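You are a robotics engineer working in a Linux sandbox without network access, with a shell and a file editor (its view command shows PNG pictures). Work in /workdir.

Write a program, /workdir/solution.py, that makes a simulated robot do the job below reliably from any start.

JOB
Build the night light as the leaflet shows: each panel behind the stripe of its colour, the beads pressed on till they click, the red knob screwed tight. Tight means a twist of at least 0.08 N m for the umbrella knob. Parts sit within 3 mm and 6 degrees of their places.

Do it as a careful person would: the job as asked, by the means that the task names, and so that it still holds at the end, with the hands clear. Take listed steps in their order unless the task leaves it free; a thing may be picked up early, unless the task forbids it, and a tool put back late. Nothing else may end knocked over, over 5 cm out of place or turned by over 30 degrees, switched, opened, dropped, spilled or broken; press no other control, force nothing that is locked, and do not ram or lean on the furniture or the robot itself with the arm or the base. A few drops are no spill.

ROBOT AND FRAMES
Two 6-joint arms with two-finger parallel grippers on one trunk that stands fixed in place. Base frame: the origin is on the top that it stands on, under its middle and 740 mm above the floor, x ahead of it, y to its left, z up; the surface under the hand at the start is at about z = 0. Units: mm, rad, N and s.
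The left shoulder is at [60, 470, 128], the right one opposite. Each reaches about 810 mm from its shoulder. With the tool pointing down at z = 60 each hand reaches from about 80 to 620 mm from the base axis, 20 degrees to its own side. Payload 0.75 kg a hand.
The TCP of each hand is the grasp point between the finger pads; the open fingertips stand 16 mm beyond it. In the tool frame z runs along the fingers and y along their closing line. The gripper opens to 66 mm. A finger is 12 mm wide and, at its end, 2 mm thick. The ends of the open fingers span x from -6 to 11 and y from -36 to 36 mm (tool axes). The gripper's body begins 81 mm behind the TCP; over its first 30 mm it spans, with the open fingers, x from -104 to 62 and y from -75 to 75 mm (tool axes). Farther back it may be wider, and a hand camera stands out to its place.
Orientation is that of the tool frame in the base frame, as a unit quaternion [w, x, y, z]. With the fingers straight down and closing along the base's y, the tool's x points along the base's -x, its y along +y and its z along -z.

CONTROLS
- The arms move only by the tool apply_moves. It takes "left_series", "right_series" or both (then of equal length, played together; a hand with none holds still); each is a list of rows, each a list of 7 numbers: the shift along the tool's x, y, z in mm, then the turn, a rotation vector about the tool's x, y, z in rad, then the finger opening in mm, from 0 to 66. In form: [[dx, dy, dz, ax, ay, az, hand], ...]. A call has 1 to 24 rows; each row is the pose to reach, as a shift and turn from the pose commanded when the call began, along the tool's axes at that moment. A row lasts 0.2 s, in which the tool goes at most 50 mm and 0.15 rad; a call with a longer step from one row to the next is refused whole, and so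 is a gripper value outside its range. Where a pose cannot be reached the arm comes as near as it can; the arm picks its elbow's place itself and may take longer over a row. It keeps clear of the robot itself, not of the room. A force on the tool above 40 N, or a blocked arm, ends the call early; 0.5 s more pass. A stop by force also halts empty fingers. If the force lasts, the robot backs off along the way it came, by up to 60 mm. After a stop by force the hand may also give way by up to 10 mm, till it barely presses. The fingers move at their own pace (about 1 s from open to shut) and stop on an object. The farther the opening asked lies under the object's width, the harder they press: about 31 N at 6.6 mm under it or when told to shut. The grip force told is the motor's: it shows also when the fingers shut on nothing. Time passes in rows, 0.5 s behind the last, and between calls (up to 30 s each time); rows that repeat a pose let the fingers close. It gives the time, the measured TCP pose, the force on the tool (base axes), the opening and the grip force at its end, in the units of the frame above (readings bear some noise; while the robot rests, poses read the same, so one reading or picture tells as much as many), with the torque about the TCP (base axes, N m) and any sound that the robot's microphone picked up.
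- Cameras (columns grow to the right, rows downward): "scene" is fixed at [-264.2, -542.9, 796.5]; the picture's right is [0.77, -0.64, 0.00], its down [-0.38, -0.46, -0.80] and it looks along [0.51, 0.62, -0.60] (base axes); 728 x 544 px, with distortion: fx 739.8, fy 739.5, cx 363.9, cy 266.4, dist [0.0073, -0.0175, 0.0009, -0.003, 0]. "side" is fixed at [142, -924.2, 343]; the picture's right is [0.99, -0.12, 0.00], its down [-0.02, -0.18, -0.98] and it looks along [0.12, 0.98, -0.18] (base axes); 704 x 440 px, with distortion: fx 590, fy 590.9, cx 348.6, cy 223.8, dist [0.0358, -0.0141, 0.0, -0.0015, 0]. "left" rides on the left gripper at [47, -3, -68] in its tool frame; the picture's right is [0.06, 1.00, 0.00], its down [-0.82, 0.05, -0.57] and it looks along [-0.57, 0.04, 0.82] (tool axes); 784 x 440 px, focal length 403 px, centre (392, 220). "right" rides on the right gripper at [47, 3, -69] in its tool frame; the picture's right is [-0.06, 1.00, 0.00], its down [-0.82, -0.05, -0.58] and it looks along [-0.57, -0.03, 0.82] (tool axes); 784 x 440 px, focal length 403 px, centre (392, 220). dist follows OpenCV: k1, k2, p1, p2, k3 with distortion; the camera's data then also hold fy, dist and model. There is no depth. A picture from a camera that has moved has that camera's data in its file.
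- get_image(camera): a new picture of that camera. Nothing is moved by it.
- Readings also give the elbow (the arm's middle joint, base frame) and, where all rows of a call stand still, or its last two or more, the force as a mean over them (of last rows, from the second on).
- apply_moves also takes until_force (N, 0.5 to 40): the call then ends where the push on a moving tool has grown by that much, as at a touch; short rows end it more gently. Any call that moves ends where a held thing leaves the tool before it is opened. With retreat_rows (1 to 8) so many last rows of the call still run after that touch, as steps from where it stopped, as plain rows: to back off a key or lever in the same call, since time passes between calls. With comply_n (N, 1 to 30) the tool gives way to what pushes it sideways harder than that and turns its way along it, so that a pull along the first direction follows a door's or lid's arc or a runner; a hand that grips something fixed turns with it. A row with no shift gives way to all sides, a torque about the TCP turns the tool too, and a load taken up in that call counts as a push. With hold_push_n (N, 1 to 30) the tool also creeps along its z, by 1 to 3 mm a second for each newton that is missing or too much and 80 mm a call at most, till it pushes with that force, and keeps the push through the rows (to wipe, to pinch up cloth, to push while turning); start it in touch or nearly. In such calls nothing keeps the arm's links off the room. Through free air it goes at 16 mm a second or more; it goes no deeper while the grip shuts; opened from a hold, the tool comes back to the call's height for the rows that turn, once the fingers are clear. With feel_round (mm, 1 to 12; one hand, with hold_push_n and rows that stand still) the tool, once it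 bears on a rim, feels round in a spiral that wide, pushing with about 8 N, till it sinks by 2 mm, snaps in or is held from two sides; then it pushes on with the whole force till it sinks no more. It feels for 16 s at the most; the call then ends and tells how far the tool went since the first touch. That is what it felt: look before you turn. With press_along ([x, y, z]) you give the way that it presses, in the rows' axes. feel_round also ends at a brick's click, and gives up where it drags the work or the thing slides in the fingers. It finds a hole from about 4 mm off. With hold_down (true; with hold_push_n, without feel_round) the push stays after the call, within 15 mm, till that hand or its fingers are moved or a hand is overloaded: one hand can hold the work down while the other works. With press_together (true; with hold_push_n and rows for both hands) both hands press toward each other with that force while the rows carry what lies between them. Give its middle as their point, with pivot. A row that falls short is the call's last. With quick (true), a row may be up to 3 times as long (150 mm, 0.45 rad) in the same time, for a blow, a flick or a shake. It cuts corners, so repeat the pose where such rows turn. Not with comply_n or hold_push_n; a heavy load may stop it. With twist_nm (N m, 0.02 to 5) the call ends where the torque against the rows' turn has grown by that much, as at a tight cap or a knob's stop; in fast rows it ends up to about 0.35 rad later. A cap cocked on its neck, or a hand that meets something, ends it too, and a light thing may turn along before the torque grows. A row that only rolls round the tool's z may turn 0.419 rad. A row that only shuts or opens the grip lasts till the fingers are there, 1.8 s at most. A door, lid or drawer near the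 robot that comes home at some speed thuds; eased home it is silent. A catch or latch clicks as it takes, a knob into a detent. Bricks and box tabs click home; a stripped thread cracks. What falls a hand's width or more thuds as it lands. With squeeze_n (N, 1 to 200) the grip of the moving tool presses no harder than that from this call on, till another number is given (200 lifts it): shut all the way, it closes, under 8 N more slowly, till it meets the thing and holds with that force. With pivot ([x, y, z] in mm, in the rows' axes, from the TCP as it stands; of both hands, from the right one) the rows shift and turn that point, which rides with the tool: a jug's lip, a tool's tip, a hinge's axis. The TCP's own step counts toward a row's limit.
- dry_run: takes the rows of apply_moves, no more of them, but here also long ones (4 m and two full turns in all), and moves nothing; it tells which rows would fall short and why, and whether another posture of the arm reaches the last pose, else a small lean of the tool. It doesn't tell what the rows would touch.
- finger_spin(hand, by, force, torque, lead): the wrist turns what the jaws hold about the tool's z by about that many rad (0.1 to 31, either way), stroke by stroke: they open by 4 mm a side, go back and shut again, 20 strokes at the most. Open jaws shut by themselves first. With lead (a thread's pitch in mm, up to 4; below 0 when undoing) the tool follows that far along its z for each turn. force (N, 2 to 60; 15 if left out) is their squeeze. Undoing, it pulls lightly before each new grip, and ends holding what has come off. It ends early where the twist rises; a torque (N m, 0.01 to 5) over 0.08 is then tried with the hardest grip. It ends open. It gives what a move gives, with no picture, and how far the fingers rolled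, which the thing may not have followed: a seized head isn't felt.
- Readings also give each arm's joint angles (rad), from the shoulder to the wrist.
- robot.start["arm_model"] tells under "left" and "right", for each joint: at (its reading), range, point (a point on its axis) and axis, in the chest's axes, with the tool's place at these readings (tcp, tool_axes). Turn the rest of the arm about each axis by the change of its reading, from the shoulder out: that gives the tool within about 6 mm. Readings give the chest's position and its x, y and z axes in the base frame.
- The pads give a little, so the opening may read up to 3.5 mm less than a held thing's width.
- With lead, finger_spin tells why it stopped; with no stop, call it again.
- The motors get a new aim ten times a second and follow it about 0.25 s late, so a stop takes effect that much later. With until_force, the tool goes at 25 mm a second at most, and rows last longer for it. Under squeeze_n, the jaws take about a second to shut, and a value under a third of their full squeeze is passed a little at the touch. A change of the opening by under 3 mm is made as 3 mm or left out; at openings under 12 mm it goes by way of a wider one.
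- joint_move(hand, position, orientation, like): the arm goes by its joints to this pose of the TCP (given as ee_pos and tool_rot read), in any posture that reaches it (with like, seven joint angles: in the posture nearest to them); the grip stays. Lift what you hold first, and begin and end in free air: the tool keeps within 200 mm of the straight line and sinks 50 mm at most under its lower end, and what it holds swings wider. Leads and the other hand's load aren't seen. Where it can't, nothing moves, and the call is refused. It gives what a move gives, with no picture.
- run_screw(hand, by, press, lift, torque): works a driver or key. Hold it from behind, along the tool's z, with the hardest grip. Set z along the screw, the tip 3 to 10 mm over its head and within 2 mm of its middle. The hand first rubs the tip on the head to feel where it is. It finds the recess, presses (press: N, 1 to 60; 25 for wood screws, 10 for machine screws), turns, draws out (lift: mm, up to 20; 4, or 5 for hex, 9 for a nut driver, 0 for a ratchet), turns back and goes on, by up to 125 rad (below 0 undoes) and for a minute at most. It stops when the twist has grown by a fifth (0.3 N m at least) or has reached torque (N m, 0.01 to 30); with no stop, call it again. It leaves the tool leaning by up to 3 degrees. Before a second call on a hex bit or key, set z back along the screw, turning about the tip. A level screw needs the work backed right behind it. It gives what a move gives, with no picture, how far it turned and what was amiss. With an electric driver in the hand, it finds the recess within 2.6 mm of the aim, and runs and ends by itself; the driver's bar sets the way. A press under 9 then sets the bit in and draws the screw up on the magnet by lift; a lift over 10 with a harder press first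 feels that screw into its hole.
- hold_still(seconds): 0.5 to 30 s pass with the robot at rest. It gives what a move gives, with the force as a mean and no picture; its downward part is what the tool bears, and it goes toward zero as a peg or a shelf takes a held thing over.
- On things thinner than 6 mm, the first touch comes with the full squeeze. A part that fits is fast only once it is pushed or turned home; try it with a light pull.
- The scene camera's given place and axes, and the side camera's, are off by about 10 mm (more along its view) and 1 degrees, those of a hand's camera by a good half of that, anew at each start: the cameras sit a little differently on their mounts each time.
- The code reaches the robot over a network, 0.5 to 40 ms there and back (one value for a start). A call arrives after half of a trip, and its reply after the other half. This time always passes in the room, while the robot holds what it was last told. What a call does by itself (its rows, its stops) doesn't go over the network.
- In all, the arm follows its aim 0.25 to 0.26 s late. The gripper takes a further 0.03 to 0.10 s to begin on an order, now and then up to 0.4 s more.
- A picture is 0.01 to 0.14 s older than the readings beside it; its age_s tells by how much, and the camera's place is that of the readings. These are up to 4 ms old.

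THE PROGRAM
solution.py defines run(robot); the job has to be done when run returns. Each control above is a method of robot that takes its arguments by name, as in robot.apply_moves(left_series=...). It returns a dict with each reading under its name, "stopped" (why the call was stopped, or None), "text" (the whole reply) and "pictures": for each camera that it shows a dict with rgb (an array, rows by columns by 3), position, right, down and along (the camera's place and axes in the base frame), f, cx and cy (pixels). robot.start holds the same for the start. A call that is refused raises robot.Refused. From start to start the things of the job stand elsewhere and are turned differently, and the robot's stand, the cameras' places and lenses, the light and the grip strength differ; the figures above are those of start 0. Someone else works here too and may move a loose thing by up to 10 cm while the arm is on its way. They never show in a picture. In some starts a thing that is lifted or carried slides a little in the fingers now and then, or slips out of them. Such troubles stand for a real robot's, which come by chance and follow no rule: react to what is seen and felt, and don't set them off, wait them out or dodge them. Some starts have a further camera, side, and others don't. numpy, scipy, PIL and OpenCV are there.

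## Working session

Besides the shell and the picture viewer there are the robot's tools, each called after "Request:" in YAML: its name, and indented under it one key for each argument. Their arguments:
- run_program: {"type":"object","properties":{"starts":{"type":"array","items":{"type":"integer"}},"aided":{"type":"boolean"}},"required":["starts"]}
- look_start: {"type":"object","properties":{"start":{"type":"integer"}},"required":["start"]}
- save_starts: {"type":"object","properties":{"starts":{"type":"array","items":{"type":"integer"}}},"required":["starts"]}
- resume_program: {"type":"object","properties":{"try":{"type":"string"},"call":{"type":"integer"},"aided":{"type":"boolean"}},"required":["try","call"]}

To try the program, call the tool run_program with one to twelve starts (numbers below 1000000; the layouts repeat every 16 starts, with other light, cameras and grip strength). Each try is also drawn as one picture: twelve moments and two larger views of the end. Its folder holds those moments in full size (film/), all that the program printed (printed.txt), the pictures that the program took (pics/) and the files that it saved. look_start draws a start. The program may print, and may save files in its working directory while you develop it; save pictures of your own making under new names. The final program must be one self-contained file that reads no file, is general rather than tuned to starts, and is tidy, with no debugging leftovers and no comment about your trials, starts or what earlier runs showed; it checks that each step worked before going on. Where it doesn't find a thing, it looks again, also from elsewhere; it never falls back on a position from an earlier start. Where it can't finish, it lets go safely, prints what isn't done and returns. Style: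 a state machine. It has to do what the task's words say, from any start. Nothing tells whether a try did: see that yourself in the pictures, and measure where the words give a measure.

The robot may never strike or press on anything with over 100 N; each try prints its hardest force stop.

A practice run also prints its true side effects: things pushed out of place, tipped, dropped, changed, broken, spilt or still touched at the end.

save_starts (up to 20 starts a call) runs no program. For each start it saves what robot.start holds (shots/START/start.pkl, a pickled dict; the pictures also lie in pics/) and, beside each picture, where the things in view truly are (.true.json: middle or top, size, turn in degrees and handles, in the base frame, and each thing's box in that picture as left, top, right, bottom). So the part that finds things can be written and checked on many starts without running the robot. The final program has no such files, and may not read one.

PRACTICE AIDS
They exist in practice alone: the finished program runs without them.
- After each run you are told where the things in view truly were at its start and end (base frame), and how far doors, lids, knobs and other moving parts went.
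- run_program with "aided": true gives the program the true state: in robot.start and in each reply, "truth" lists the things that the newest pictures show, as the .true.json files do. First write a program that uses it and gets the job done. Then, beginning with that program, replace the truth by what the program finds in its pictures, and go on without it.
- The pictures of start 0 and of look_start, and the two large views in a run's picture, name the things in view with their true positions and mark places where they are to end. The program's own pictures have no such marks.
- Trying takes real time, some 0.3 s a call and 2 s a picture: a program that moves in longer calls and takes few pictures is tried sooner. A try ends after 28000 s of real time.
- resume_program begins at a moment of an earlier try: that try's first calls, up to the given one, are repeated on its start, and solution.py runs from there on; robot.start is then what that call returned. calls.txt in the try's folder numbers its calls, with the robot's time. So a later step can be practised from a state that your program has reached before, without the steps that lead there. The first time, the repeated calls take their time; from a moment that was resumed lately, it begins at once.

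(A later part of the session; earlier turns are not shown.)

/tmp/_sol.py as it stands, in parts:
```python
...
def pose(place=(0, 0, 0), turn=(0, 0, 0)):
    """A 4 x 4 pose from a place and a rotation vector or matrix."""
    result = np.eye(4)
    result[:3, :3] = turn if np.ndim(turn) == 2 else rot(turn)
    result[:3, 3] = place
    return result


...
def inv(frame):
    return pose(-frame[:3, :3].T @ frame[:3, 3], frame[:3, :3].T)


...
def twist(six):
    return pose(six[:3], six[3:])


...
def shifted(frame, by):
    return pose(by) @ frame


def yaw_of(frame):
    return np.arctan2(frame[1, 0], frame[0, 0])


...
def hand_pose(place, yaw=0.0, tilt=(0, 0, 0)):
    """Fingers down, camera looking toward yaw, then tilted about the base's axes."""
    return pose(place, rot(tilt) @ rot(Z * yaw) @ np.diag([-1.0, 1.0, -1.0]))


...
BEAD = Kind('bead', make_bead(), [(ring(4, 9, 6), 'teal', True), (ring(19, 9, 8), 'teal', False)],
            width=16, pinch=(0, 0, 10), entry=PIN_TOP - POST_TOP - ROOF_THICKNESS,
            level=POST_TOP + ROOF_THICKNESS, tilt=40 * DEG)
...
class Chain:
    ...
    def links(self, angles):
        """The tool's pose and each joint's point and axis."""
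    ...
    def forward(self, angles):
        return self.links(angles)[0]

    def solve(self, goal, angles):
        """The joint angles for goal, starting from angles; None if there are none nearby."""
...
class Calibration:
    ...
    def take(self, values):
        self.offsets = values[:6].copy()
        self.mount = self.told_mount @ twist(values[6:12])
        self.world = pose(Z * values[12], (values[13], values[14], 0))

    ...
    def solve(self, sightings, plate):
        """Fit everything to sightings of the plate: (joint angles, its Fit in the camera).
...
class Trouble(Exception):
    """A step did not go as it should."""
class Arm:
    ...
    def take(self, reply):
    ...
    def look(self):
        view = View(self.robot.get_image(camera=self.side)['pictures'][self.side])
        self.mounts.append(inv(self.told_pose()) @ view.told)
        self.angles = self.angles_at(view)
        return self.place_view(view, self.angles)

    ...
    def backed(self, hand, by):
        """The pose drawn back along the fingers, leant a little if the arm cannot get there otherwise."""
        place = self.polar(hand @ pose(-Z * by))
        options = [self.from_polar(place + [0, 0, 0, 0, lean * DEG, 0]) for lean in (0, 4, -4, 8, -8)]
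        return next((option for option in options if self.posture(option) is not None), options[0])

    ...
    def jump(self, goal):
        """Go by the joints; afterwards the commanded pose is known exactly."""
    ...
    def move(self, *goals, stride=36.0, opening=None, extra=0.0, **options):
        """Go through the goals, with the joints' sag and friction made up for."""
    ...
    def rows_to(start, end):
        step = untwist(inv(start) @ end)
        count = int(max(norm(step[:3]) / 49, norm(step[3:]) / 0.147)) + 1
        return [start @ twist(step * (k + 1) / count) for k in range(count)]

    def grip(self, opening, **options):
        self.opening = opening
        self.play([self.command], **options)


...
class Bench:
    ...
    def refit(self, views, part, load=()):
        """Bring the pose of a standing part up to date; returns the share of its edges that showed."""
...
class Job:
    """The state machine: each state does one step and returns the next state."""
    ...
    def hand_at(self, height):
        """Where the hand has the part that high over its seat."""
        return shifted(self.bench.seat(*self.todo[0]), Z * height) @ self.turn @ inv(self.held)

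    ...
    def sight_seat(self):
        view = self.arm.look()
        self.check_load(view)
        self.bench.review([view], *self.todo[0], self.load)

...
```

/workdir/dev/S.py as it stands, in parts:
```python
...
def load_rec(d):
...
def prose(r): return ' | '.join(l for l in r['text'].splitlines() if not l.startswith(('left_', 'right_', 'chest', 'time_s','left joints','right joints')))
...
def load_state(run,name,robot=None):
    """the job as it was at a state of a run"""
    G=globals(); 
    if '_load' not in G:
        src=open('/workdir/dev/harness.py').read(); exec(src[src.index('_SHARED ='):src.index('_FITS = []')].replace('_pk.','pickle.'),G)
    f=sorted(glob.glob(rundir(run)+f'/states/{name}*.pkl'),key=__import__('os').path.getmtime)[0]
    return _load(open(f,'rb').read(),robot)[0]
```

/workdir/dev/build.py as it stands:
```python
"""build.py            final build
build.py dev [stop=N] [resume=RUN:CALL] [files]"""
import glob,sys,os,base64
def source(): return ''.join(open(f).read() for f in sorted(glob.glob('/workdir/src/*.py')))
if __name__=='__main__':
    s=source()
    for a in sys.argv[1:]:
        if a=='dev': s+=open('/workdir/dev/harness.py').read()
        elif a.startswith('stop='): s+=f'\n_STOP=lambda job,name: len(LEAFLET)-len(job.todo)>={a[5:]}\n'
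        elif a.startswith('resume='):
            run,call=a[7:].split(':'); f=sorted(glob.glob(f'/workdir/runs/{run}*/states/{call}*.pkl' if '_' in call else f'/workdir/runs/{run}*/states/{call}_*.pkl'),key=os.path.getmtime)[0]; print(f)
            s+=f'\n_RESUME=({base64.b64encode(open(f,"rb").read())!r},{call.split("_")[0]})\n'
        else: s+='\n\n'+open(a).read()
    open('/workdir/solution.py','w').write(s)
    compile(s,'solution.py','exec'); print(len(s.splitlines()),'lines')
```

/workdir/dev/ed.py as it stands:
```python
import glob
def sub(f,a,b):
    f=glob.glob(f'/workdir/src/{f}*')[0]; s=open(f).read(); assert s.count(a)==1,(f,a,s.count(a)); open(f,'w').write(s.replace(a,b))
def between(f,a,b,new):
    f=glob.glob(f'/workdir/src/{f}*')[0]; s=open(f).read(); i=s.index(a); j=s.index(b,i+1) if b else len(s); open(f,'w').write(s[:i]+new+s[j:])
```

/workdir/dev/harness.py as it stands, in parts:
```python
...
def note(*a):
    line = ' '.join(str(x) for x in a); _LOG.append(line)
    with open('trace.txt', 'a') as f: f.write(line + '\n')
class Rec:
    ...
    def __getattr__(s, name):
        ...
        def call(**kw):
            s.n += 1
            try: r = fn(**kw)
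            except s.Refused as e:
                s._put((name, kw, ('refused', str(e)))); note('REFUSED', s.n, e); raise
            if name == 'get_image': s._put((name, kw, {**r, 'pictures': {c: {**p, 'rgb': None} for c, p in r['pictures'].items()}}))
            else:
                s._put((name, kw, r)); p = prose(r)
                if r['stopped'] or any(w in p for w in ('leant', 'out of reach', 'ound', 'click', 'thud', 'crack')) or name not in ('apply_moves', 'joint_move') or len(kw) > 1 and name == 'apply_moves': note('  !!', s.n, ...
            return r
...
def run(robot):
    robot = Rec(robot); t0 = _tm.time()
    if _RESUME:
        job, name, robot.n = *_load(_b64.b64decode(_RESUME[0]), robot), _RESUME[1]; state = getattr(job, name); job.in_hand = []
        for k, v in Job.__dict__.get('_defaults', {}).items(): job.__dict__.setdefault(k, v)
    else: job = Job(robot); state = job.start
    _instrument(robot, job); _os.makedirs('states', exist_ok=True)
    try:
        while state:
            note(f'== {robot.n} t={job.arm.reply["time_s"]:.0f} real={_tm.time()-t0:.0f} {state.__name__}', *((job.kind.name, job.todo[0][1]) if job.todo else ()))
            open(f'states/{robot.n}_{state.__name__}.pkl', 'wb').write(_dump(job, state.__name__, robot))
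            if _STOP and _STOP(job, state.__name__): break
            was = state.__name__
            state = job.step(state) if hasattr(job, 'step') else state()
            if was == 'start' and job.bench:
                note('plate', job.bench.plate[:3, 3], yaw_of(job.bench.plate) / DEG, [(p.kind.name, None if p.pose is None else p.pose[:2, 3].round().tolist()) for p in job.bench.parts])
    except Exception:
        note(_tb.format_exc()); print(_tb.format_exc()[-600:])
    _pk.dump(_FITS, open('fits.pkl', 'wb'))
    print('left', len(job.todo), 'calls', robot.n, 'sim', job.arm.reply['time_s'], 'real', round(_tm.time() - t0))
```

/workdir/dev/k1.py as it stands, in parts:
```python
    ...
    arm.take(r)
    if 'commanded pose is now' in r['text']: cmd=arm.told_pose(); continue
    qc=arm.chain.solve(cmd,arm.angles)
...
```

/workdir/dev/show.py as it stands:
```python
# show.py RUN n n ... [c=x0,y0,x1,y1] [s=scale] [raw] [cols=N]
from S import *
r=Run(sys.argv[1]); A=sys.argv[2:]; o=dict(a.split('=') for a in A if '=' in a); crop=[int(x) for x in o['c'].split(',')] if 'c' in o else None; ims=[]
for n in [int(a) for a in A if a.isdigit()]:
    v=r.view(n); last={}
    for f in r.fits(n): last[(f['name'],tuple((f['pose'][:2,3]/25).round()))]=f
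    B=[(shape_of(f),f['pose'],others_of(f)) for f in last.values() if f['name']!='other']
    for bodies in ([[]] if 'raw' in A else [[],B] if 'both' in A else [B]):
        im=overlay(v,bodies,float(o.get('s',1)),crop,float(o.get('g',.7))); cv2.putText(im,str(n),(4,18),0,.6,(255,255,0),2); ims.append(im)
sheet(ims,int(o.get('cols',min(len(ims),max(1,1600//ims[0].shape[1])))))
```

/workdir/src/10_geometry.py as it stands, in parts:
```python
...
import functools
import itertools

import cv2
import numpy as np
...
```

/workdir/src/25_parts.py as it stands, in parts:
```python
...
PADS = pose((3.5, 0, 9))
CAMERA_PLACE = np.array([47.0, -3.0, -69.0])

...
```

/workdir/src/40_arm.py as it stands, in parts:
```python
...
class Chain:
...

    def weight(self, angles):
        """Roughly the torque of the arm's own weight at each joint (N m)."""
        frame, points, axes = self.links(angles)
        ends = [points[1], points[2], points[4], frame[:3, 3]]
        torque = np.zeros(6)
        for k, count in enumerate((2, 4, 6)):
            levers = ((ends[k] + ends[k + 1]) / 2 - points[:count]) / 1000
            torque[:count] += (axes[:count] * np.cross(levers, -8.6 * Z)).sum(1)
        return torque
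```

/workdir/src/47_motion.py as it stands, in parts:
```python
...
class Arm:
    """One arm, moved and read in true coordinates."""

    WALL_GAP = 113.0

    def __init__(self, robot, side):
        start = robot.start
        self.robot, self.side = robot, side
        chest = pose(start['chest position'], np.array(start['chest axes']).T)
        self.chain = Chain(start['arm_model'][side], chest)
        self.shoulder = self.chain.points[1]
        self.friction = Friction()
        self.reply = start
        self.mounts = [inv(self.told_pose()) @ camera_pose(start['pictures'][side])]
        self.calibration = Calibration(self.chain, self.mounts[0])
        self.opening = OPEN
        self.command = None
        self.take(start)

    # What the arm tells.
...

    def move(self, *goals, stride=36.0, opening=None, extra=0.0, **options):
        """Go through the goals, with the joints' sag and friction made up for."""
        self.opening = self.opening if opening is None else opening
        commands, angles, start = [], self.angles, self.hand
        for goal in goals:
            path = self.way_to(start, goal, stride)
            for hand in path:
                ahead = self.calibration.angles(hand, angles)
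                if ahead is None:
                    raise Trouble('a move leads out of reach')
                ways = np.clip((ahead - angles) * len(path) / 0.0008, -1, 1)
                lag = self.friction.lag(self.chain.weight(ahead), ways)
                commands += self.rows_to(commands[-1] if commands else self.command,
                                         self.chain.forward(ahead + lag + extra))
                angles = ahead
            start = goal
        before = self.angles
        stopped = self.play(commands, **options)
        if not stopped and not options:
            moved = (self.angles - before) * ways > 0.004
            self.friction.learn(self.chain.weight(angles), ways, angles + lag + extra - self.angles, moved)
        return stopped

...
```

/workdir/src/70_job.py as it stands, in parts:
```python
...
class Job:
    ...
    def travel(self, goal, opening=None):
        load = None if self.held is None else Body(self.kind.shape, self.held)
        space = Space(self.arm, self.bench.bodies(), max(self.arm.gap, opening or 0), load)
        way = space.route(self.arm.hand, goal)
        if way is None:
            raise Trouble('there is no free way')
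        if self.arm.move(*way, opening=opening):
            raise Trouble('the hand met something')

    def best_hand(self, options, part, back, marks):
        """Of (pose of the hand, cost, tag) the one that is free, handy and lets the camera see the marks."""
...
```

```bash
cd /workdir; grep -v 'fit#' runs/015_start0/trace.txt | cut -c1-420
```

```text
== 301 t=309 real=0 choose bead 0
== 301 t=309 real=2 approach bead 0
  move#302 travel x2 to [279.5  17.6  64.4] err [-3.95 -1.   -2.7   0.22  0.19  0.02] F [-3.9  7.8 -0.6] gap 34.6
== 303 t=314 real=5 take bead 0
  move#304 take x1 to [278.8  17.2  28.6] err [-1.81 -0.54 -2.78  0.18  0.16 -0.08] F [ 0.7 -1.9  2.5] gap 34.6
  move#306 take x1 to [279.2  17.4  22.8] err [-2.02 -0.74 -2.2   0.35  0.07 -0.09] F [ 0.2 -2.4  1.8] gap 34.6
  move#310 take x1 to [277.8  17.   41.1] err [-0.99 -0.68 -1.09  0.15  0.    0.  ] F [-0.1 -0.6 -4.3] gap 14.8
== 311 t=318 real=10 bring bead 0
  move#312 travel x3 to [352.5 226.  158.1] err [-1.   -0.79 -0.71 -0.07 -0.1  -0.16] F [ 5.6 -5.2  0.2] gap 14.8 off [-0.97 -0.81 24.29]
== 312 t=322 real=13 line_up bead 0
  move#314 line_up x1 to [352.5 226.  151. ] err [-1.22 -0.65 -1.14  0.23  0.07 -0.17] F [ 0.8 -0.8  4.3] gap 14.8 off [-1.24 -0.57 16.87]
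  move#316 line_up x1 to [352.5 226.  146. ] err [-0.34 -1.28 -1.41  0.26  0.04 -0.17] F [ 1.6 -0.2  2. ] gap 14.8 off [-0.35 -1.18 11.6 ]
  move#318 line_up x1 to [352.6 226.  151. ] err [-0.56 -1.32  0.19 -0.   -0.18 -0.05] F [ 0.8 -0.3 -3.1] gap 14.8 off [-0.5  -1.32 18.18]
  move#320 line_up x1 to [352.6 225.9 145.9] err [ 0.94  0.21 -1.1  -0.15 -0.01 -0.16] F [ 0.1 -0.4  1.9] gap 14.8 off [ 0.95  0.16 11.9 ]
  move#322 line_up x1 to [352.6 225.9 150.8] err [ 0.5   0.46 -1.23 -0.15 -0.07 -0.16] F [ 0.5 -0.3 -3.3] gap 14.8 off [ 0.53  0.42 16.76]
  move#324 line_up x1 to [352.7 225.9 145.8] err [ 0.97  0.23 -2.05  0.14  0.15 -0.16] F [1.  0.2 3.5] gap 14.8 off [ 0.92  0.28 10.96]
  move#326 line_up x1 to [352.7 225.9 150.8] err [ 0.84  0.39 -1.25 -0.18 -0.2  -0.16] F [ 0.1  0.3 -5.2] gap 14.8 off [ 0.91  0.34 16.74]
  move#328 line_up x1 to [352.7 225.9 145.7] err [ 1.21  0.08 -0.28  0.14  0.14 -0.16] F [0.7 0.1 1.6] gap 14.8 off [ 1.17  0.13 12.73]
== 329 t=331 real=25 insert bead 0
  move#330 _insert x1 to [352.7 225.9 138.7] err [ 0.79  0.14  0.34  0.11  0.09 -0.16] F [ 1.  -1.3  3.2] gap 14.8 off [0.76 0.18 6.35]
  move#332 _insert x1 to [352.8 225.9 135.7] err [-0.03  0.53  0.16  0.08  0.07 -0.16] F [ 1.8 -0.7  2.4] gap 14.8 off [-0.05  0.56  3.17]
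  move#334 _insert x1 to [352.8 225.8 132.7] err [ 0.86 -0.17  1.53 -0.25 -0.19 -0.15] F [ 1.2 -1.1  8.8] gap 14.8 off [ 0.93 -0.24  1.51]
  move#336 _insert x1 to [352.8 225.8 129.6] err [ 1.94 -1.26  4.43 -0.47 -0.48 -0.15] F [ 1.4 -1.3 14.8] gap 14.8 off [ 2.1 -1.4  1.4]
  move#338 _insert x1 to [352.8 225.8 126.5] err [ 3.04 -1.65  6.89 -0.81 -0.93 -0.01] F [ 1.6 -1.6 17. ] gap 14.8 off [ 3.34 -1.9   0.82]
  move#340 _insert x1 to [352.6 225.9 123.6] err [ 3.2  -1.94  8.63 -1.05 -1.27 -0.15] F [ 1.7 -1.  19. ] gap 15.1 off [ 3.61 -2.26 -0.46]
== 341 t=337 real=41 release bead 0
  move#342 release x1 to [355.6 223.8 132.2] err [ 0.04  0.2   0.16 -0.05 -0.03 -0.03] F [-2.   1.8 -1. ] gap 14.8 off [ 3.39 -2.16 -0.32]
  move#344 release x1 to [355.5 224.3 175.3] err [ 0.55 -0.38 -0.87  0.   -0.    0.  ] F [ 0.1  0.  -4.3] gap 34.8
== 345 t=340 real=45 choose bead 1
== 345 t=340 real=46 approach bead 1
  move#346 travel x3 to [107.9 232.5  64.4] err [ 0.57 -0.11  0.27 -0.09 -0.1  -0.1 ] F [ 0.8 -1.1  2.1] gap 34.8
== 347 t=346 real=49 take bead 1
  move#348 take x1 to [108.1 232.6  28. ] err [-0.37  0.22  0.81 -0.32 -0.14 -0.27] F [ 0.5 -1.4  3.6] gap 34.8
  move#350 take x1 to [108.1 232.3  22.1] err [-0.4   0.48 -0.16 -0.28 -0.12 -0.27] F [ 0.3 -0.3  3.4] gap 34.8
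  move#354 take x1 to [107.4 232.6  43.6] err [-0.68 -1.11  1.17 -0.08 -0.03  0.04] F [-0.3  0.3 -3.6] gap 14.6
== 355 t=350 real=56 bring bead 1
  move#356 travel x3 to [267.3 225.4 160.4] err [-0.31  1.09 -0.21  0.05  0.07  0.04] F [ 0.9 -0.3  0.4] gap 14.6 off [-0.34  1.11 24.8 ]
== 356 t=354 real=61 line_up bead 1
  move#358 line_up x1 to [267.5 224.9 153.1] err [-0.27  1.49 -0.1  -0.04 -0.06 -0.11] F [ 0.1 -0.3  2.2] gap 14.6 off [-0.24  1.48 17.9 ]
  move#360 line_up x1 to [267.8 225.2 148.1] err [-0.68  1.21 -0.08 -0.03  0.05 -0.11] F [ 0.5 -1.1  2.7] gap 14.6 off [-0.7   1.2  12.92]
  move#362 line_up x1 to [267.6 225.  153.1] err [-0.25 -0.31  0.13  0.01 -0.    0.04] F [-2.1  1.5 -3.9] gap 14.6 off [-0.25 -0.31 18.13]
  move#364 line_up x1 to [267.5 225.  148.2] err [-0.82  0.52 -0.71 -0.01 -0.02  0.04] F [-0.5 -1.7  2.3] gap 14.6 off [-0.81  0.51 12.29]
  move#366 line_up x1 to [267.5 225.1 153.2] err [-0.45  0.78 -0.27 -0.11  0.08 -0.11] F [-0.3 -0.1 -4.1] gap 14.6 off [-0.48  0.74 17.73]
  move#368 line_up x1 to [267.6 225.  148.2] err [-0.77  1.45  0.14 -0.18 -0.07 -0.11] F [ 0.5 -0.2  2.4] gap 14.6 off [-0.74  1.39 13.13]
  move#370 line_up x1 to [267.8 225.  153.3] err [-0.29 -0.09 -0.65 -0.03  0.05  0.04] F [-2.6  4.5 -3.1] gap 14.6 off [-0.31 -0.11 17.35]
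  move#372 line_up x1 to [267.6 225.1 148.3] err [-0.66  0.18 -0.18 -0.09 -0.11  0.04] F [ 0.9 -0.9  3.5] gap 14.6 off [-0.62  0.14 12.81]
== 373 t=362 real=74 insert bead 1
  move#374 _insert x1 to [267.5 225.2 141.3] err [ 0.24 -0.49 -0.47 -0.17 -0.03  0.04] F [ 0.8 -1.1  3.1] gap 14.6 off [ 0.25 -0.55  5.52]
  move#376 _insert x1 to [267.3 225.1 138.3] err [ 0.45 -0.41 -0.25 -0.08 -0.05  0.04] F [ 1.3 -0.3  2.9] gap 14.6 off [ 0.47 -0.44  2.74]
  !! 377 apply_moves None heard: snap
hand [269.97 222.29 130.69] off [ 3.07 -3.3  -4.73] [-2.6  2.5 21.3] cmd-told [ 2.45  0.98 -8.64 -0.26  1.53 -0.01]
== 378 t=366 real=83 release bead 1
  move#379 release x1 to [269.8 221.9 130.8] err [ 1.7  -1.84  0.21 -1.21 -0.95  0.16] F [-5.8  6.2 31. ] gap 14.3 off [ 5.07 -6.69 -3.58]
  move#381 release x1 to [273.9 224.8 173.7] err [ -0.77   1.29 -16.06   0.05   0.1   -0.1 ] F [-0.3 -1.5 -3.7] gap 35.4
== 382 t=369 real=89 choose bead 2
== 382 t=369 real=90 approach bead 2
  move#383 travel x3 to [160.1 166.3  64.6] err [ -1.38   0.25 -17.29   0.03  -0.05   0.33] F [ 0.7 -1.   2.1] gap 35.4
== 384 t=373 real=93 take bead 2
  move#385 take x1 to [160.1 167.   28.9] err [ -1.29   0.01 -12.98   0.12   0.01  -0.16] F [-1.9  3.9 20.8] gap 35.6
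  move#387 take x1 to [159.8 166.5  22.6] err [-1.19  0.27 -6.65 -0.18  0.06 -0.48] F [-7.2 17.1 21.9] gap 35.9
  move#391 take x1 to [159.1 163.3  38.1] err [  0.6   -1.   -15.88  -0.33  -0.05  -0.01] F [ 0.6  0.4 -4.4] gap 14.3
== 392 t=378 real=98 bring bead 2
Traceback (most recent call last):
  File "solution.py", line 1546, in run
    state = job.step(state) if hasattr(job, 'step') else state()
                                                         ~~~~~^^
  File "solution.py", line 1404, in bring
    raise Trouble('the seat cannot be reached')
<run_path>.Trouble: the seat cannot be reached
```

View /workdir/runs/015_start0/film.png

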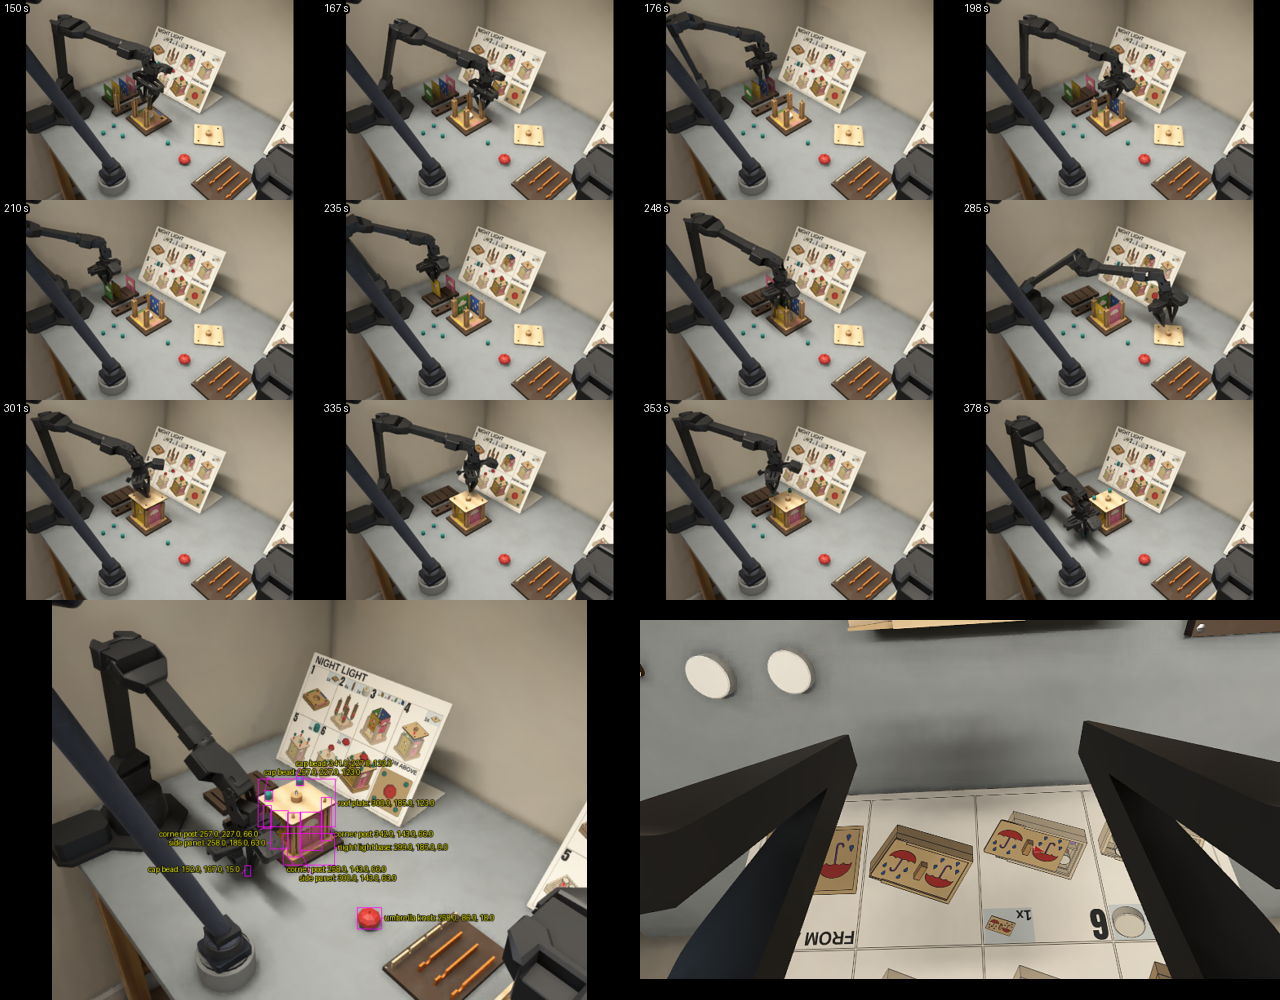

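```bash
cd /workdir/dev; python3 - <<'E'
from S import *
R=load_rec('015')
for i,(n,k,r) in enumerate(R):
    if n=='apply_moves' and prose(r): print(301+i,r['time_s'],prose(r),[k for k in r if not k.startswith(('left','right'))])
for d in ('011','012','013'):
  for i,(n,k,r) in enumerate(load_rec(d)):
    if n=='apply_moves' and prose(r): print(d,i,r['time_s'],prose(r))
E
sed -n 1,400p /workdir/runs/015_start0/calls.txt | sed -n '330,345p;375,382p' | cut -c1-250
```

```text
338 335.8 heard: snap ['stopped', 'text', 'time_s', 'chest position', 'chest axes', 'heard', 'pictures']
377 366.1 heard: snap ['stopped', 'text', 'time_s', 'chest position', 'chest axes', 'heard', 'pictures']
380 367.9 heard: pop ['stopped', 'text', 'time_s', 'chest position', 'chest axes', 'heard', 'pictures']
381 369.2 heard: snap ['stopped', 'text', 'time_s', 'chest position', 'chest axes', 'heard', 'pictures']
330 331.7 s apply_moves
331 331.7 s get_image
332 332.7 s apply_moves
333 332.7 s get_image
334 333.5 s apply_moves
335 333.5 s get_image
336 334.5 s apply_moves
337 334.5 s get_image
338 335.8 s apply_moves
339 335.8 s get_image
340 337.2 s apply_moves
341 337.2 s get_image
342 338.1 s apply_moves
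343 339.1 s apply_moves
344 340.4 s apply_moves
345 340.4 s get_image
375 363.1 s get_image
376 363.9 s apply_moves
377 366.1 s apply_moves
378 366.1 s get_image
379 367.0 s apply_moves
380 367.9 s apply_moves
381 369.2 s apply_moves
382 369.2 s get_image
```

```bash
cd /workdir/dev; python3 show.py 015 329 331 335 337 339 341 345 375 378 382 raw c=230,120,560,400 cols=5; grep 'fit#3[34]' ../runs/015_start0/trace.txt | tail -42
```

```text
    fit#331 check_load bead v1 s0.87 n31 [0.01 0.01 0.   0.   0.   0.  ]
    fit#331 check_load bead v1 s0.90 n31 [ 0.13  0.01 -0.17  0.12 -0.33 -0.  ]
    fit#331 check_load bead v4 s0.96 n124 [ 0.02  0.   -0.02  0.02 -0.03 -0.  ]
    fit#331 refit roof v1 s0.87 n86 [ 0.19  0.17  0.76 -0.05  0.07 -0.06]
    fit#331 refit post v1 s0.00 n0 [0. 0. 0. 0. 0. 0.]
    fit#333 check_load bead v1 s0.90 n31 [ 0. -0. -0.  0.  0. -0.]
    fit#333 check_load bead v1 s0.82 n28 [ 0.02 -0.07  0.41 -0.05 -1.19  0.01]
    fit#333 check_load bead v4 s0.94 n124 [ 0.01  0.   -0.02  0.02  0.   -0.  ]
    fit#333 refit roof v1 s0.87 n79 [ 0.02  0.18  0.81 -0.08  0.07  0.21]
    fit#333 refit post v1 s0.00 n0 [0. 0. 0. 0. 0. 0.]
    fit#335 check_load bead v1 s0.90 n31 [-0.   -0.01 -0.01 -0.    0.   -0.  ]
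    fit#335 check_load bead v1 s0.94 n31 [ 0.12  0.03 -0.39  0.02  0.16 -0.01]
    fit#335 check_load bead v4 s0.93 n124 [ 0.03 -0.   -0.06  0.03  0.   -0.  ]
    fit#335 refit roof v1 s0.89 n74 [-0.57 -0.38  0.87 -0.09  0.03 -0.43]
    fit#335 refit post v1 s0.00 n0 [0. 0. 0. 0. 0. 0.]
    fit#337 check_load bead v1 s0.90 n31 [-0.01  0.01 -0.01  0.    0.   -0.  ]
    fit#337 check_load bead v1 s0.38 n34 [ 2.23  0.09 -1.05  0.17  1.59  0.01]
    fit#337 check_load bead v4 s0.90 n124 [ 0.02  0.01 -0.08  0.01  0.05 -0.  ]
    fit#337 refit roof v1 s0.92 n73 [-0.09 -0.68  1.11 -0.12 -0.02 -0.62]
    fit#337 refit post v1 s0.00 n0 [0. 0. 0. 0. 0. 0.]
    fit#339 check_load bead v1 s0.90 n20 [-0.05  0.   -0.03 -0.   -0.    0.  ]
    fit#339 check_load bead v1 s0.85 n20 [-0.31 -0.    0.16 -0.07 -0.63  0.  ]
    fit#339 check_load bead v4 s0.85 n80 [-0.2   0.02  0.1  -0.01 -0.16 -0.  ]
    fit#339 refit roof v1 s0.93 n72 [-0.11 -1.27  1.26 -0.1  -0.01 -0.2 ]
    fit#339 refit post v1 s0.00 n0 [0. 0. 0. 0. 0. 0.]
    fit#341 check_load bead v1 s0.64 n22 [ 0.03 -0.03  0.01 -0.    0.    0.  ]
    fit#341 check_load bead v1 s0.60 n25 [ 0.78  0.07 -0.96 -0.03  0.34  0.  ]
    fit#341 check_load bead v4 s0.79 n82 [ 0.03 -0.01 -0.04 -0.01 -0.1  -0.  ]
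    fit#341 refit roof v1 s0.91 n67 [-0.27  0.22  1.27  0.21 -0.07  0.35]
    fit#341 refit post v1 s0.00 n0 [0. 0. 0. 0. 0. 0.]
    fit#345 refit bead v1 s1.00 n36 [-2.41  3.12 -0.13 -0.   -0.05 -0.  ]
    fit#347 locate bead v1 s0.94 n52 [ 0.22  0.06 -0.39  0.   -0.07  0.  ]
    fit#349 refit bead v1 s0.88 n52 [-0.03 -0.35  0.13  0.02 -0.04 -0.  ]
```

View /workdir/v/a.png

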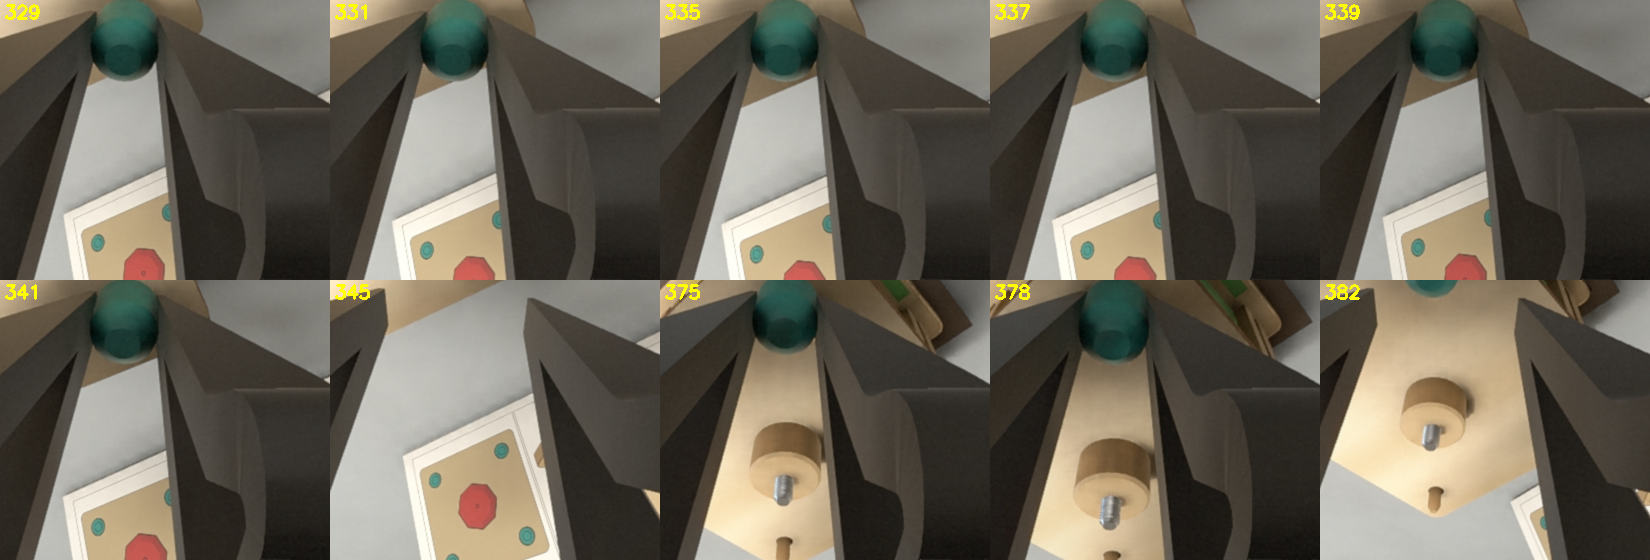

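```bash
cd /workdir/dev; cat > k2.py <<'E'
from S import *
for d,st in (('015','301_choose'),('013','152_choose'),('012','128_choose'),('011','80_choose')):
    job=load_state(d,st); arm=job.arm; cmd=arm.command; R=load_rec(d); n0=int(st.split('_')[0])
    for i,(n,k,r) in enumerate(R):
        if n!='apply_moves': continue
        cmd=cmd@twist(np.array(k['left_series'][-1][:6])); arm.take(r)
        if 'hold_push_n' in k: break
        F=np.array(r['left_contact_force']); M=np.array(r['left_moment'])
        if F[2]>8 or d=='015' and 330<=n0+i<=342:
            qc=arm.chain.solve(cmd,arm.angles); fr,P,A=arm.chain.links(arm.angles)
            J=np.cross(A,fr[:3,3]-P)/1000; tau=J@F+A@M
            print(d,n0+i,'dq',((qc-arm.angles)*1000).round(1),'tau',tau,'Jz',J[:,2].round(3),'F',F,M)
E
python3 k2.py
```

```text
015 330 dq [ 2.5 -4.4  3.2  1.5 -8.3  5.1] tau [ 0.13 -1.03 -1.19  0.09 -0.14 -0.  ] Jz [-0.   -0.37 -0.28 -0.    0.01  0.  ] F [ 1.  -1.3  3.2] [0.08 0.13 0.  ]
015 332 dq [ 1.5 -1.6 -0.9  1.3 -6.6  4.6] tau [-0.24 -0.73 -1.04 -0.12 -0.19  0.01] Jz [-0.   -0.37 -0.28 -0.    0.01  0.  ] F [ 1.8 -0.7  2.4] [0.1  0.11 0.01]
015 334 dq [ 2.6  0.6  1.  -0.7 -3.7  5.8] tau [-0.01 -3.08 -2.72  0.05 -0.05  0.04] Jz [-0.   -0.37 -0.28  0.    0.01  0.  ] F [ 1.2 -1.1  8.8] [0.11 0.17 0.04]
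015 336 dq [ 1.2  2.5  8.5 -1.2 -6.8  5.1] tau [-0.   -5.36 -4.51  0.05 -0.09  0.04] Jz [-0.   -0.38 -0.28 -0.    0.01  0.  ] F [ 1.4 -1.3 14.8] [0.1  0.16 0.04]
015 338 dq [ 3.1  7.7 10.1 -1.2 -3.9  3.5] tau [ 0.1  -6.13 -5.18  0.09 -0.1  -0.02] Jz [-0.   -0.38 -0.28 -0.    0.01  0.  ] F [ 1.6 -1.6 17. ] [ 0.12  0.24 -0.02]
015 340 dq [ 2.5 13.1 10.2  0.7 -1.   5.1] tau [-0.15 -6.94 -5.71 -0.01 -0.09  0.03] Jz [-0.   -0.38 -0.28 -0.    0.    0.  ] F [ 1.7 -1.  19. ] [0.1  0.2  0.03]
015 342 dq [  0.2 -11.7 -10.9  -0.7   0.8   0.6] tau [-0.01  0.12  0.81 -0.03  0.28 -0.03] Jz [-0.   -0.38 -0.28 -0.    0.    0.  ] F [-2.   1.8 -1. ] [-0.16 -0.19 -0.03]
013 171 dq [-122.1  172.7 -283.    -3.5   81.  -126.2] tau [ 0.22 -4.34 -2.5   0.12  0.55 -0.  ] Jz [-0.   -0.43 -0.27 -0.    0.01  0.  ] F [-0.6 -0.1 11.1] [0.29 0.3  0.  ]
013 202 dq [-116.6  178.8 -269.6   -8.5   60.4 -122.8] tau [-0.11 -4.86 -4.    0.02 -0.1   0.05] Jz [-0.   -0.39 -0.27 -0.    0.01 -0.  ] F [ 1.9 -1.6 13. ] [0.18 0.25 0.05]
013 228 dq [-145.5  173.2 -225.1   -4.8   25.7 -150.5] tau [ 0.11 -3.02 -2.62 -0.01  0.    0.05] Jz [-0.   -0.33 -0.26 -0.    0.01  0.  ] F [ 0.2 -0.9  9.3] [ 0.15 -0.03  0.05]
013 254 dq [-160.6  147.1 -188.7  -10.2   10.4 -161. ] tau [ 0.03 -3.96 -3.28  0.18  0.06  0.05] Jz [-0.   -0.34 -0.26 -0.    0.01 -0.  ] F [ 0.2 -0.7 12. ] [0.   0.17 0.06]
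013 284 dq [-143.8  147.2 -221.4   -5.8   43.2 -145.3] tau [ 0.18 -4.38 -3.32  0.01  0.07 -0.01] Jz [-0.   -0.4  -0.27 -0.    0.01  0.  ] F [ 0.5 -1.4 11.6] [ 0.25  0.11 -0.01]
013 320 dq [-172.9  165.2 -186.3   68.    -7.2 -208.9] tau [-0.19 -3.05 -3.14 -0.09 -0.51  0.03] Jz [-0.   -0.37 -0.34 -0.01 -0.06 -0.  ] F [ 1.1 -0.6  9. ] [0.18 0.2  0.03]
012 147 dq [ 345.1  102.7 -139.5   15.2   56.6  337.3] tau [ 0.23 -3.33 -2.73  0.14  0.39 -0.  ] Jz [-0.   -0.31 -0.25 -0.    0.01  0.  ] F [-0.3 -0.8 11.8] [0.28 0.26 0.  ]
012 171 dq [ 267.8  129.6 -196.2   17.4   71.8  257.7] tau [ 0.08 -5.14 -3.41  0.08  0.46 -0.03] Jz [-0.   -0.38 -0.26  0.    0.01  0.  ] F [-0.1 -0.1 14.3] [ 0.23  0.23 -0.03]
011 155 dq [-250.1  341.6 -174.8   64.  -187.4 1149.9] tau [-0.12 -5.4  -3.83 -0.12  0.39 -0.02] Jz [-0.   -0.37 -0.26  0.    0.01  0.  ] F [ 0.7 -0.1 15.5] [ 0.31  0.27 -0.02]
011 177 dq [-260.   623.5 -595.    64.6  -21.3 1144.2] tau [-0.05 -5.24 -4.15  0.07  0.52  0.03] Jz [-0.   -0.31 -0.26 -0.    0.    0.  ] F [-0.2  0.3 17.9] [0.2  0.34 0.04]
```

```bash
cd /workdir/dev; python3 - <<'E'
from ed import *
sub('40',"""    def weight(self, angles):""","""    def torques(self, angles, force):
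        \"\"\"The torque at each joint (N m) that makes the tool push with a force.\"\"\"
        frame, points, axes = self.links(angles)
        return np.cross(axes, frame[:3, 3] - points) @ force / 1000

    def weight(self, angles):""")
sub('47',"""    WALL_GAP = 113.0
""","""    WALL_GAP = 113.0
    GIVE = np.array([2.4, 2.4, 2.4, 12, 12, 12]) / 1000     # of each joint, rad per N m
""")
sub('47',"""        self.command = None
        self.take(start)""","""        self.command = None
        self.sounds = []
        self.take(start)""")
sub('47',"""        if 'commanded pose is now""","""        self.sounds += re.findall('snap|pop|crack|thud', str(reply.get('heard')))
        if 'commanded pose is now""")
sub('10',"import itertools\n","import itertools\nimport re\n")
sub('47',"""opening=None, extra=0.0, **options):
        \"\"\"Go through the goals, with the joints' sag and friction made up for.\"\"\"""","""opening=None, push=0.0, **options):
        \"\"\"Go through the goals with the joints' sag and friction made up for, bearing down with push N.\"\"\"""")
sub('47',"""                ways = np.clip((ahead - angles) * len(path) / 0.0008, -1, 1)
                lag = self.friction.lag(self.chain.weight(ahead), ways)
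                commands += self.rows_to(commands[-1] if commands else self.command,
                                         self.chain.forward(ahead + lag + extra))""","""                strain = self.GIVE * self.chain.torques(ahead, -Z * push)
                ways = np.clip((ahead + strain - angles) * len(path) / 0.0008, -1, 1)
                lag = self.friction.lag(self.chain.weight(ahead), ways) + strain
                commands += self.rows_to(commands[-1] if commands else self.command, self.chain.forward(ahead + lag))""")
sub('47',"if not stopped and not options:","if not (stopped or options or push):")
sub('47',"angles + lag + extra - self.angles","angles + lag - self.angles")
sub('25',"CAMERA_PLACE =","TIPS = pose((3.7, 0, 14.75))\nCAMERA_PLACE =")
sub('70',"""        if self.arm.move(*way, opening=opening):
            raise Trouble('the hand met something')
""","""        if self.arm.move(*way, opening=opening):
            raise Trouble('the hand met something')
        self.arm.jump(goal)
""")
s=open('harness.py').read()
s=s.replace("if r['stopped'] or any(w in p for w in ('leant', 'out of reach', 'ound', 'click', 'thud', 'crack'))","if r['stopped'] or p")
s=s.replace("job.in_hand = []\n","job.in_hand = []; job.arm.__dict__.setdefault('sounds', [])\n")
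open('harness.py','w').write(s)
E
cat > exp4.py <<'E'
def _insert(self):
    arm=self.arm
    if self.kind is BEAD:
        arm.move(self.hand_at(6),stride=4); self.sight_seat()
        arm.move(self.hand_at(1),stride=4); self.sight_seat()
        part=self.part
        arm.move(arm.hand)
        part.pose, part.slot, self.held = arm.hand @ self.held, self.todo[0][1], None
        arm.grip(self.wide)
        arm.move(arm.backed(arm.hand, 24), stride=14)
        self.bench.refit([arm.look()], part)
        arm.grip(0)
        yaw=yaw_of(arm.hand@hand_pose(0))
        for h in (8,3):
            hand=hand_pose(part.pose[:3,3]+Z*18,yaw)@inv(TIPS)
            arm.move(shifted(hand,Z*h),stride=6); self.bench.refit([arm.look()], part)
        arm.sounds.clear()
        for push in (4,8,12,16,20,24,28):
            arm.move(hand,push=push); note('   push',push,arm.sounds)
            if arm.sounds: break
        arm.look()
        arm.move(hand); arm.move(shifted(hand,Z*30),stride=10); self.bench.refit([arm.look()], part)
        self.todo.pop(0)
        return self.choose
    for h in (9,7,5,3,1):
        arm.move(self.hand_at(h),stride=4); self.sight_seat()
        if arm.force[2]>7: break
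    part=self.part
    arm.move(arm.hand)
    part.pose, part.slot, self.held = arm.hand @ self.held, self.todo[0][1], None
    arm.grip(self.wide); arm.look()
    arm.move(arm.backed(arm.hand, 24), stride=14); arm.look()
    return self.finish
_plain_insert=Job.insert; Job.insert=_insert; _insert.__name__='insert'
_STOP=lambda job,name: name=='finish'
E
cd ..; python3 dev/build.py dev resume=013:301_choose dev/exp4.py
```

```text
/workdir/runs/013_start0/states/301_choose.pkl
1602 lines
```

Request:
resume_program:
  try: "runs/013_start0"
  call: 301

```text
start 0: the program ran to its end; ended at 583 s after 260 calls; force stops 0; side effects: none; picture: runs/016_start0/film.png
truly, at the start (base frame, mm): battery light middle [147.0, 48.0, 21.0], turned -29.0 degrees; corner post middle [222.0, 315.0, 64.0], turned -90.0 degrees; corner post middle [274.0, 315.0, 64.0], turned -90.0 degrees; corner post middle [326.0, 315.0, 64.0], turned -90.0 degrees; corner post middle [378.0, 315.0, 64.0], turned -90.0 degrees; side panel middle [321.0, 410.0, 48.0], turned -90.0 degrees; side panel middle [237.0, 410.0, 48.0], turned -90.0 degrees; side panel middle [363.0, 410.0, 48.0], turned -90.0 degrees; side panel middle [279.0, 410.0, 48.0], turned -90.0 degrees; roof plate middle [434.0, -50.0, 15.0], turned 43.0 degrees; cap bead middle [99.0, 237.0, 9.0], turned -3.0 degrees; cap bead middle [157.0, 247.0, 9.0], turned -117.0 degrees; cap bead middle [152.0, 171.0, 9.0], turned -55.0 degrees; cap bead middle [269.0, 21.0, 9.0], turned -111.0 degrees; umbrella knob middle [258.0, -86.0, 18.0], turned -98.0 degrees; paint case middle [310.0, -445.0, 26.0], turned -90.0 degrees
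truly, at the end (base frame, mm): corner post middle [342.0, 143.0, 66.0], turned -90.0 degrees; corner post middle [257.0, 228.0, 66.0], turned -89.0 degrees; corner post middle [257.0, 144.0, 66.0], turned -90.0 degrees; side panel middle [299.0, 144.0, 63.0], turned 0.0 degrees; side panel middle [257.0, 185.0, 63.0], turned -90.0 degrees; roof plate middle [300.0, 185.0, 123.0], turned 90.0 degrees; cap bead middle [257.0, 228.0, 123.0], turned 27.0 degrees; cap bead middle [342.0, 143.0, 123.0], turned -13.0 degrees; cap bead middle [257.0, 144.0, 123.0], turned -39.0 degrees; cap bead middle [342.0, 228.0, 123.0], turned -61.0 degrees; umbrella knob middle [300.0, 185.0, 153.0], turned -75.0 degrees; night light base middle [299.0, 186.0, 9.0], turned -90.0 degrees; paint case middle [310.0, -445.0, 26.0], turned -90.0 degrees; leaflet middle [619.0, -465.0, 133.0], turned -90.0 degrees; short divider middle [300.0, -293.0, 14.0], turned 0.0 degrees; chunky brush middle [190.0, -445.0, 17.0], turned -90.0 degrees
left 1 calls 561 sim 583.4 real 302
```

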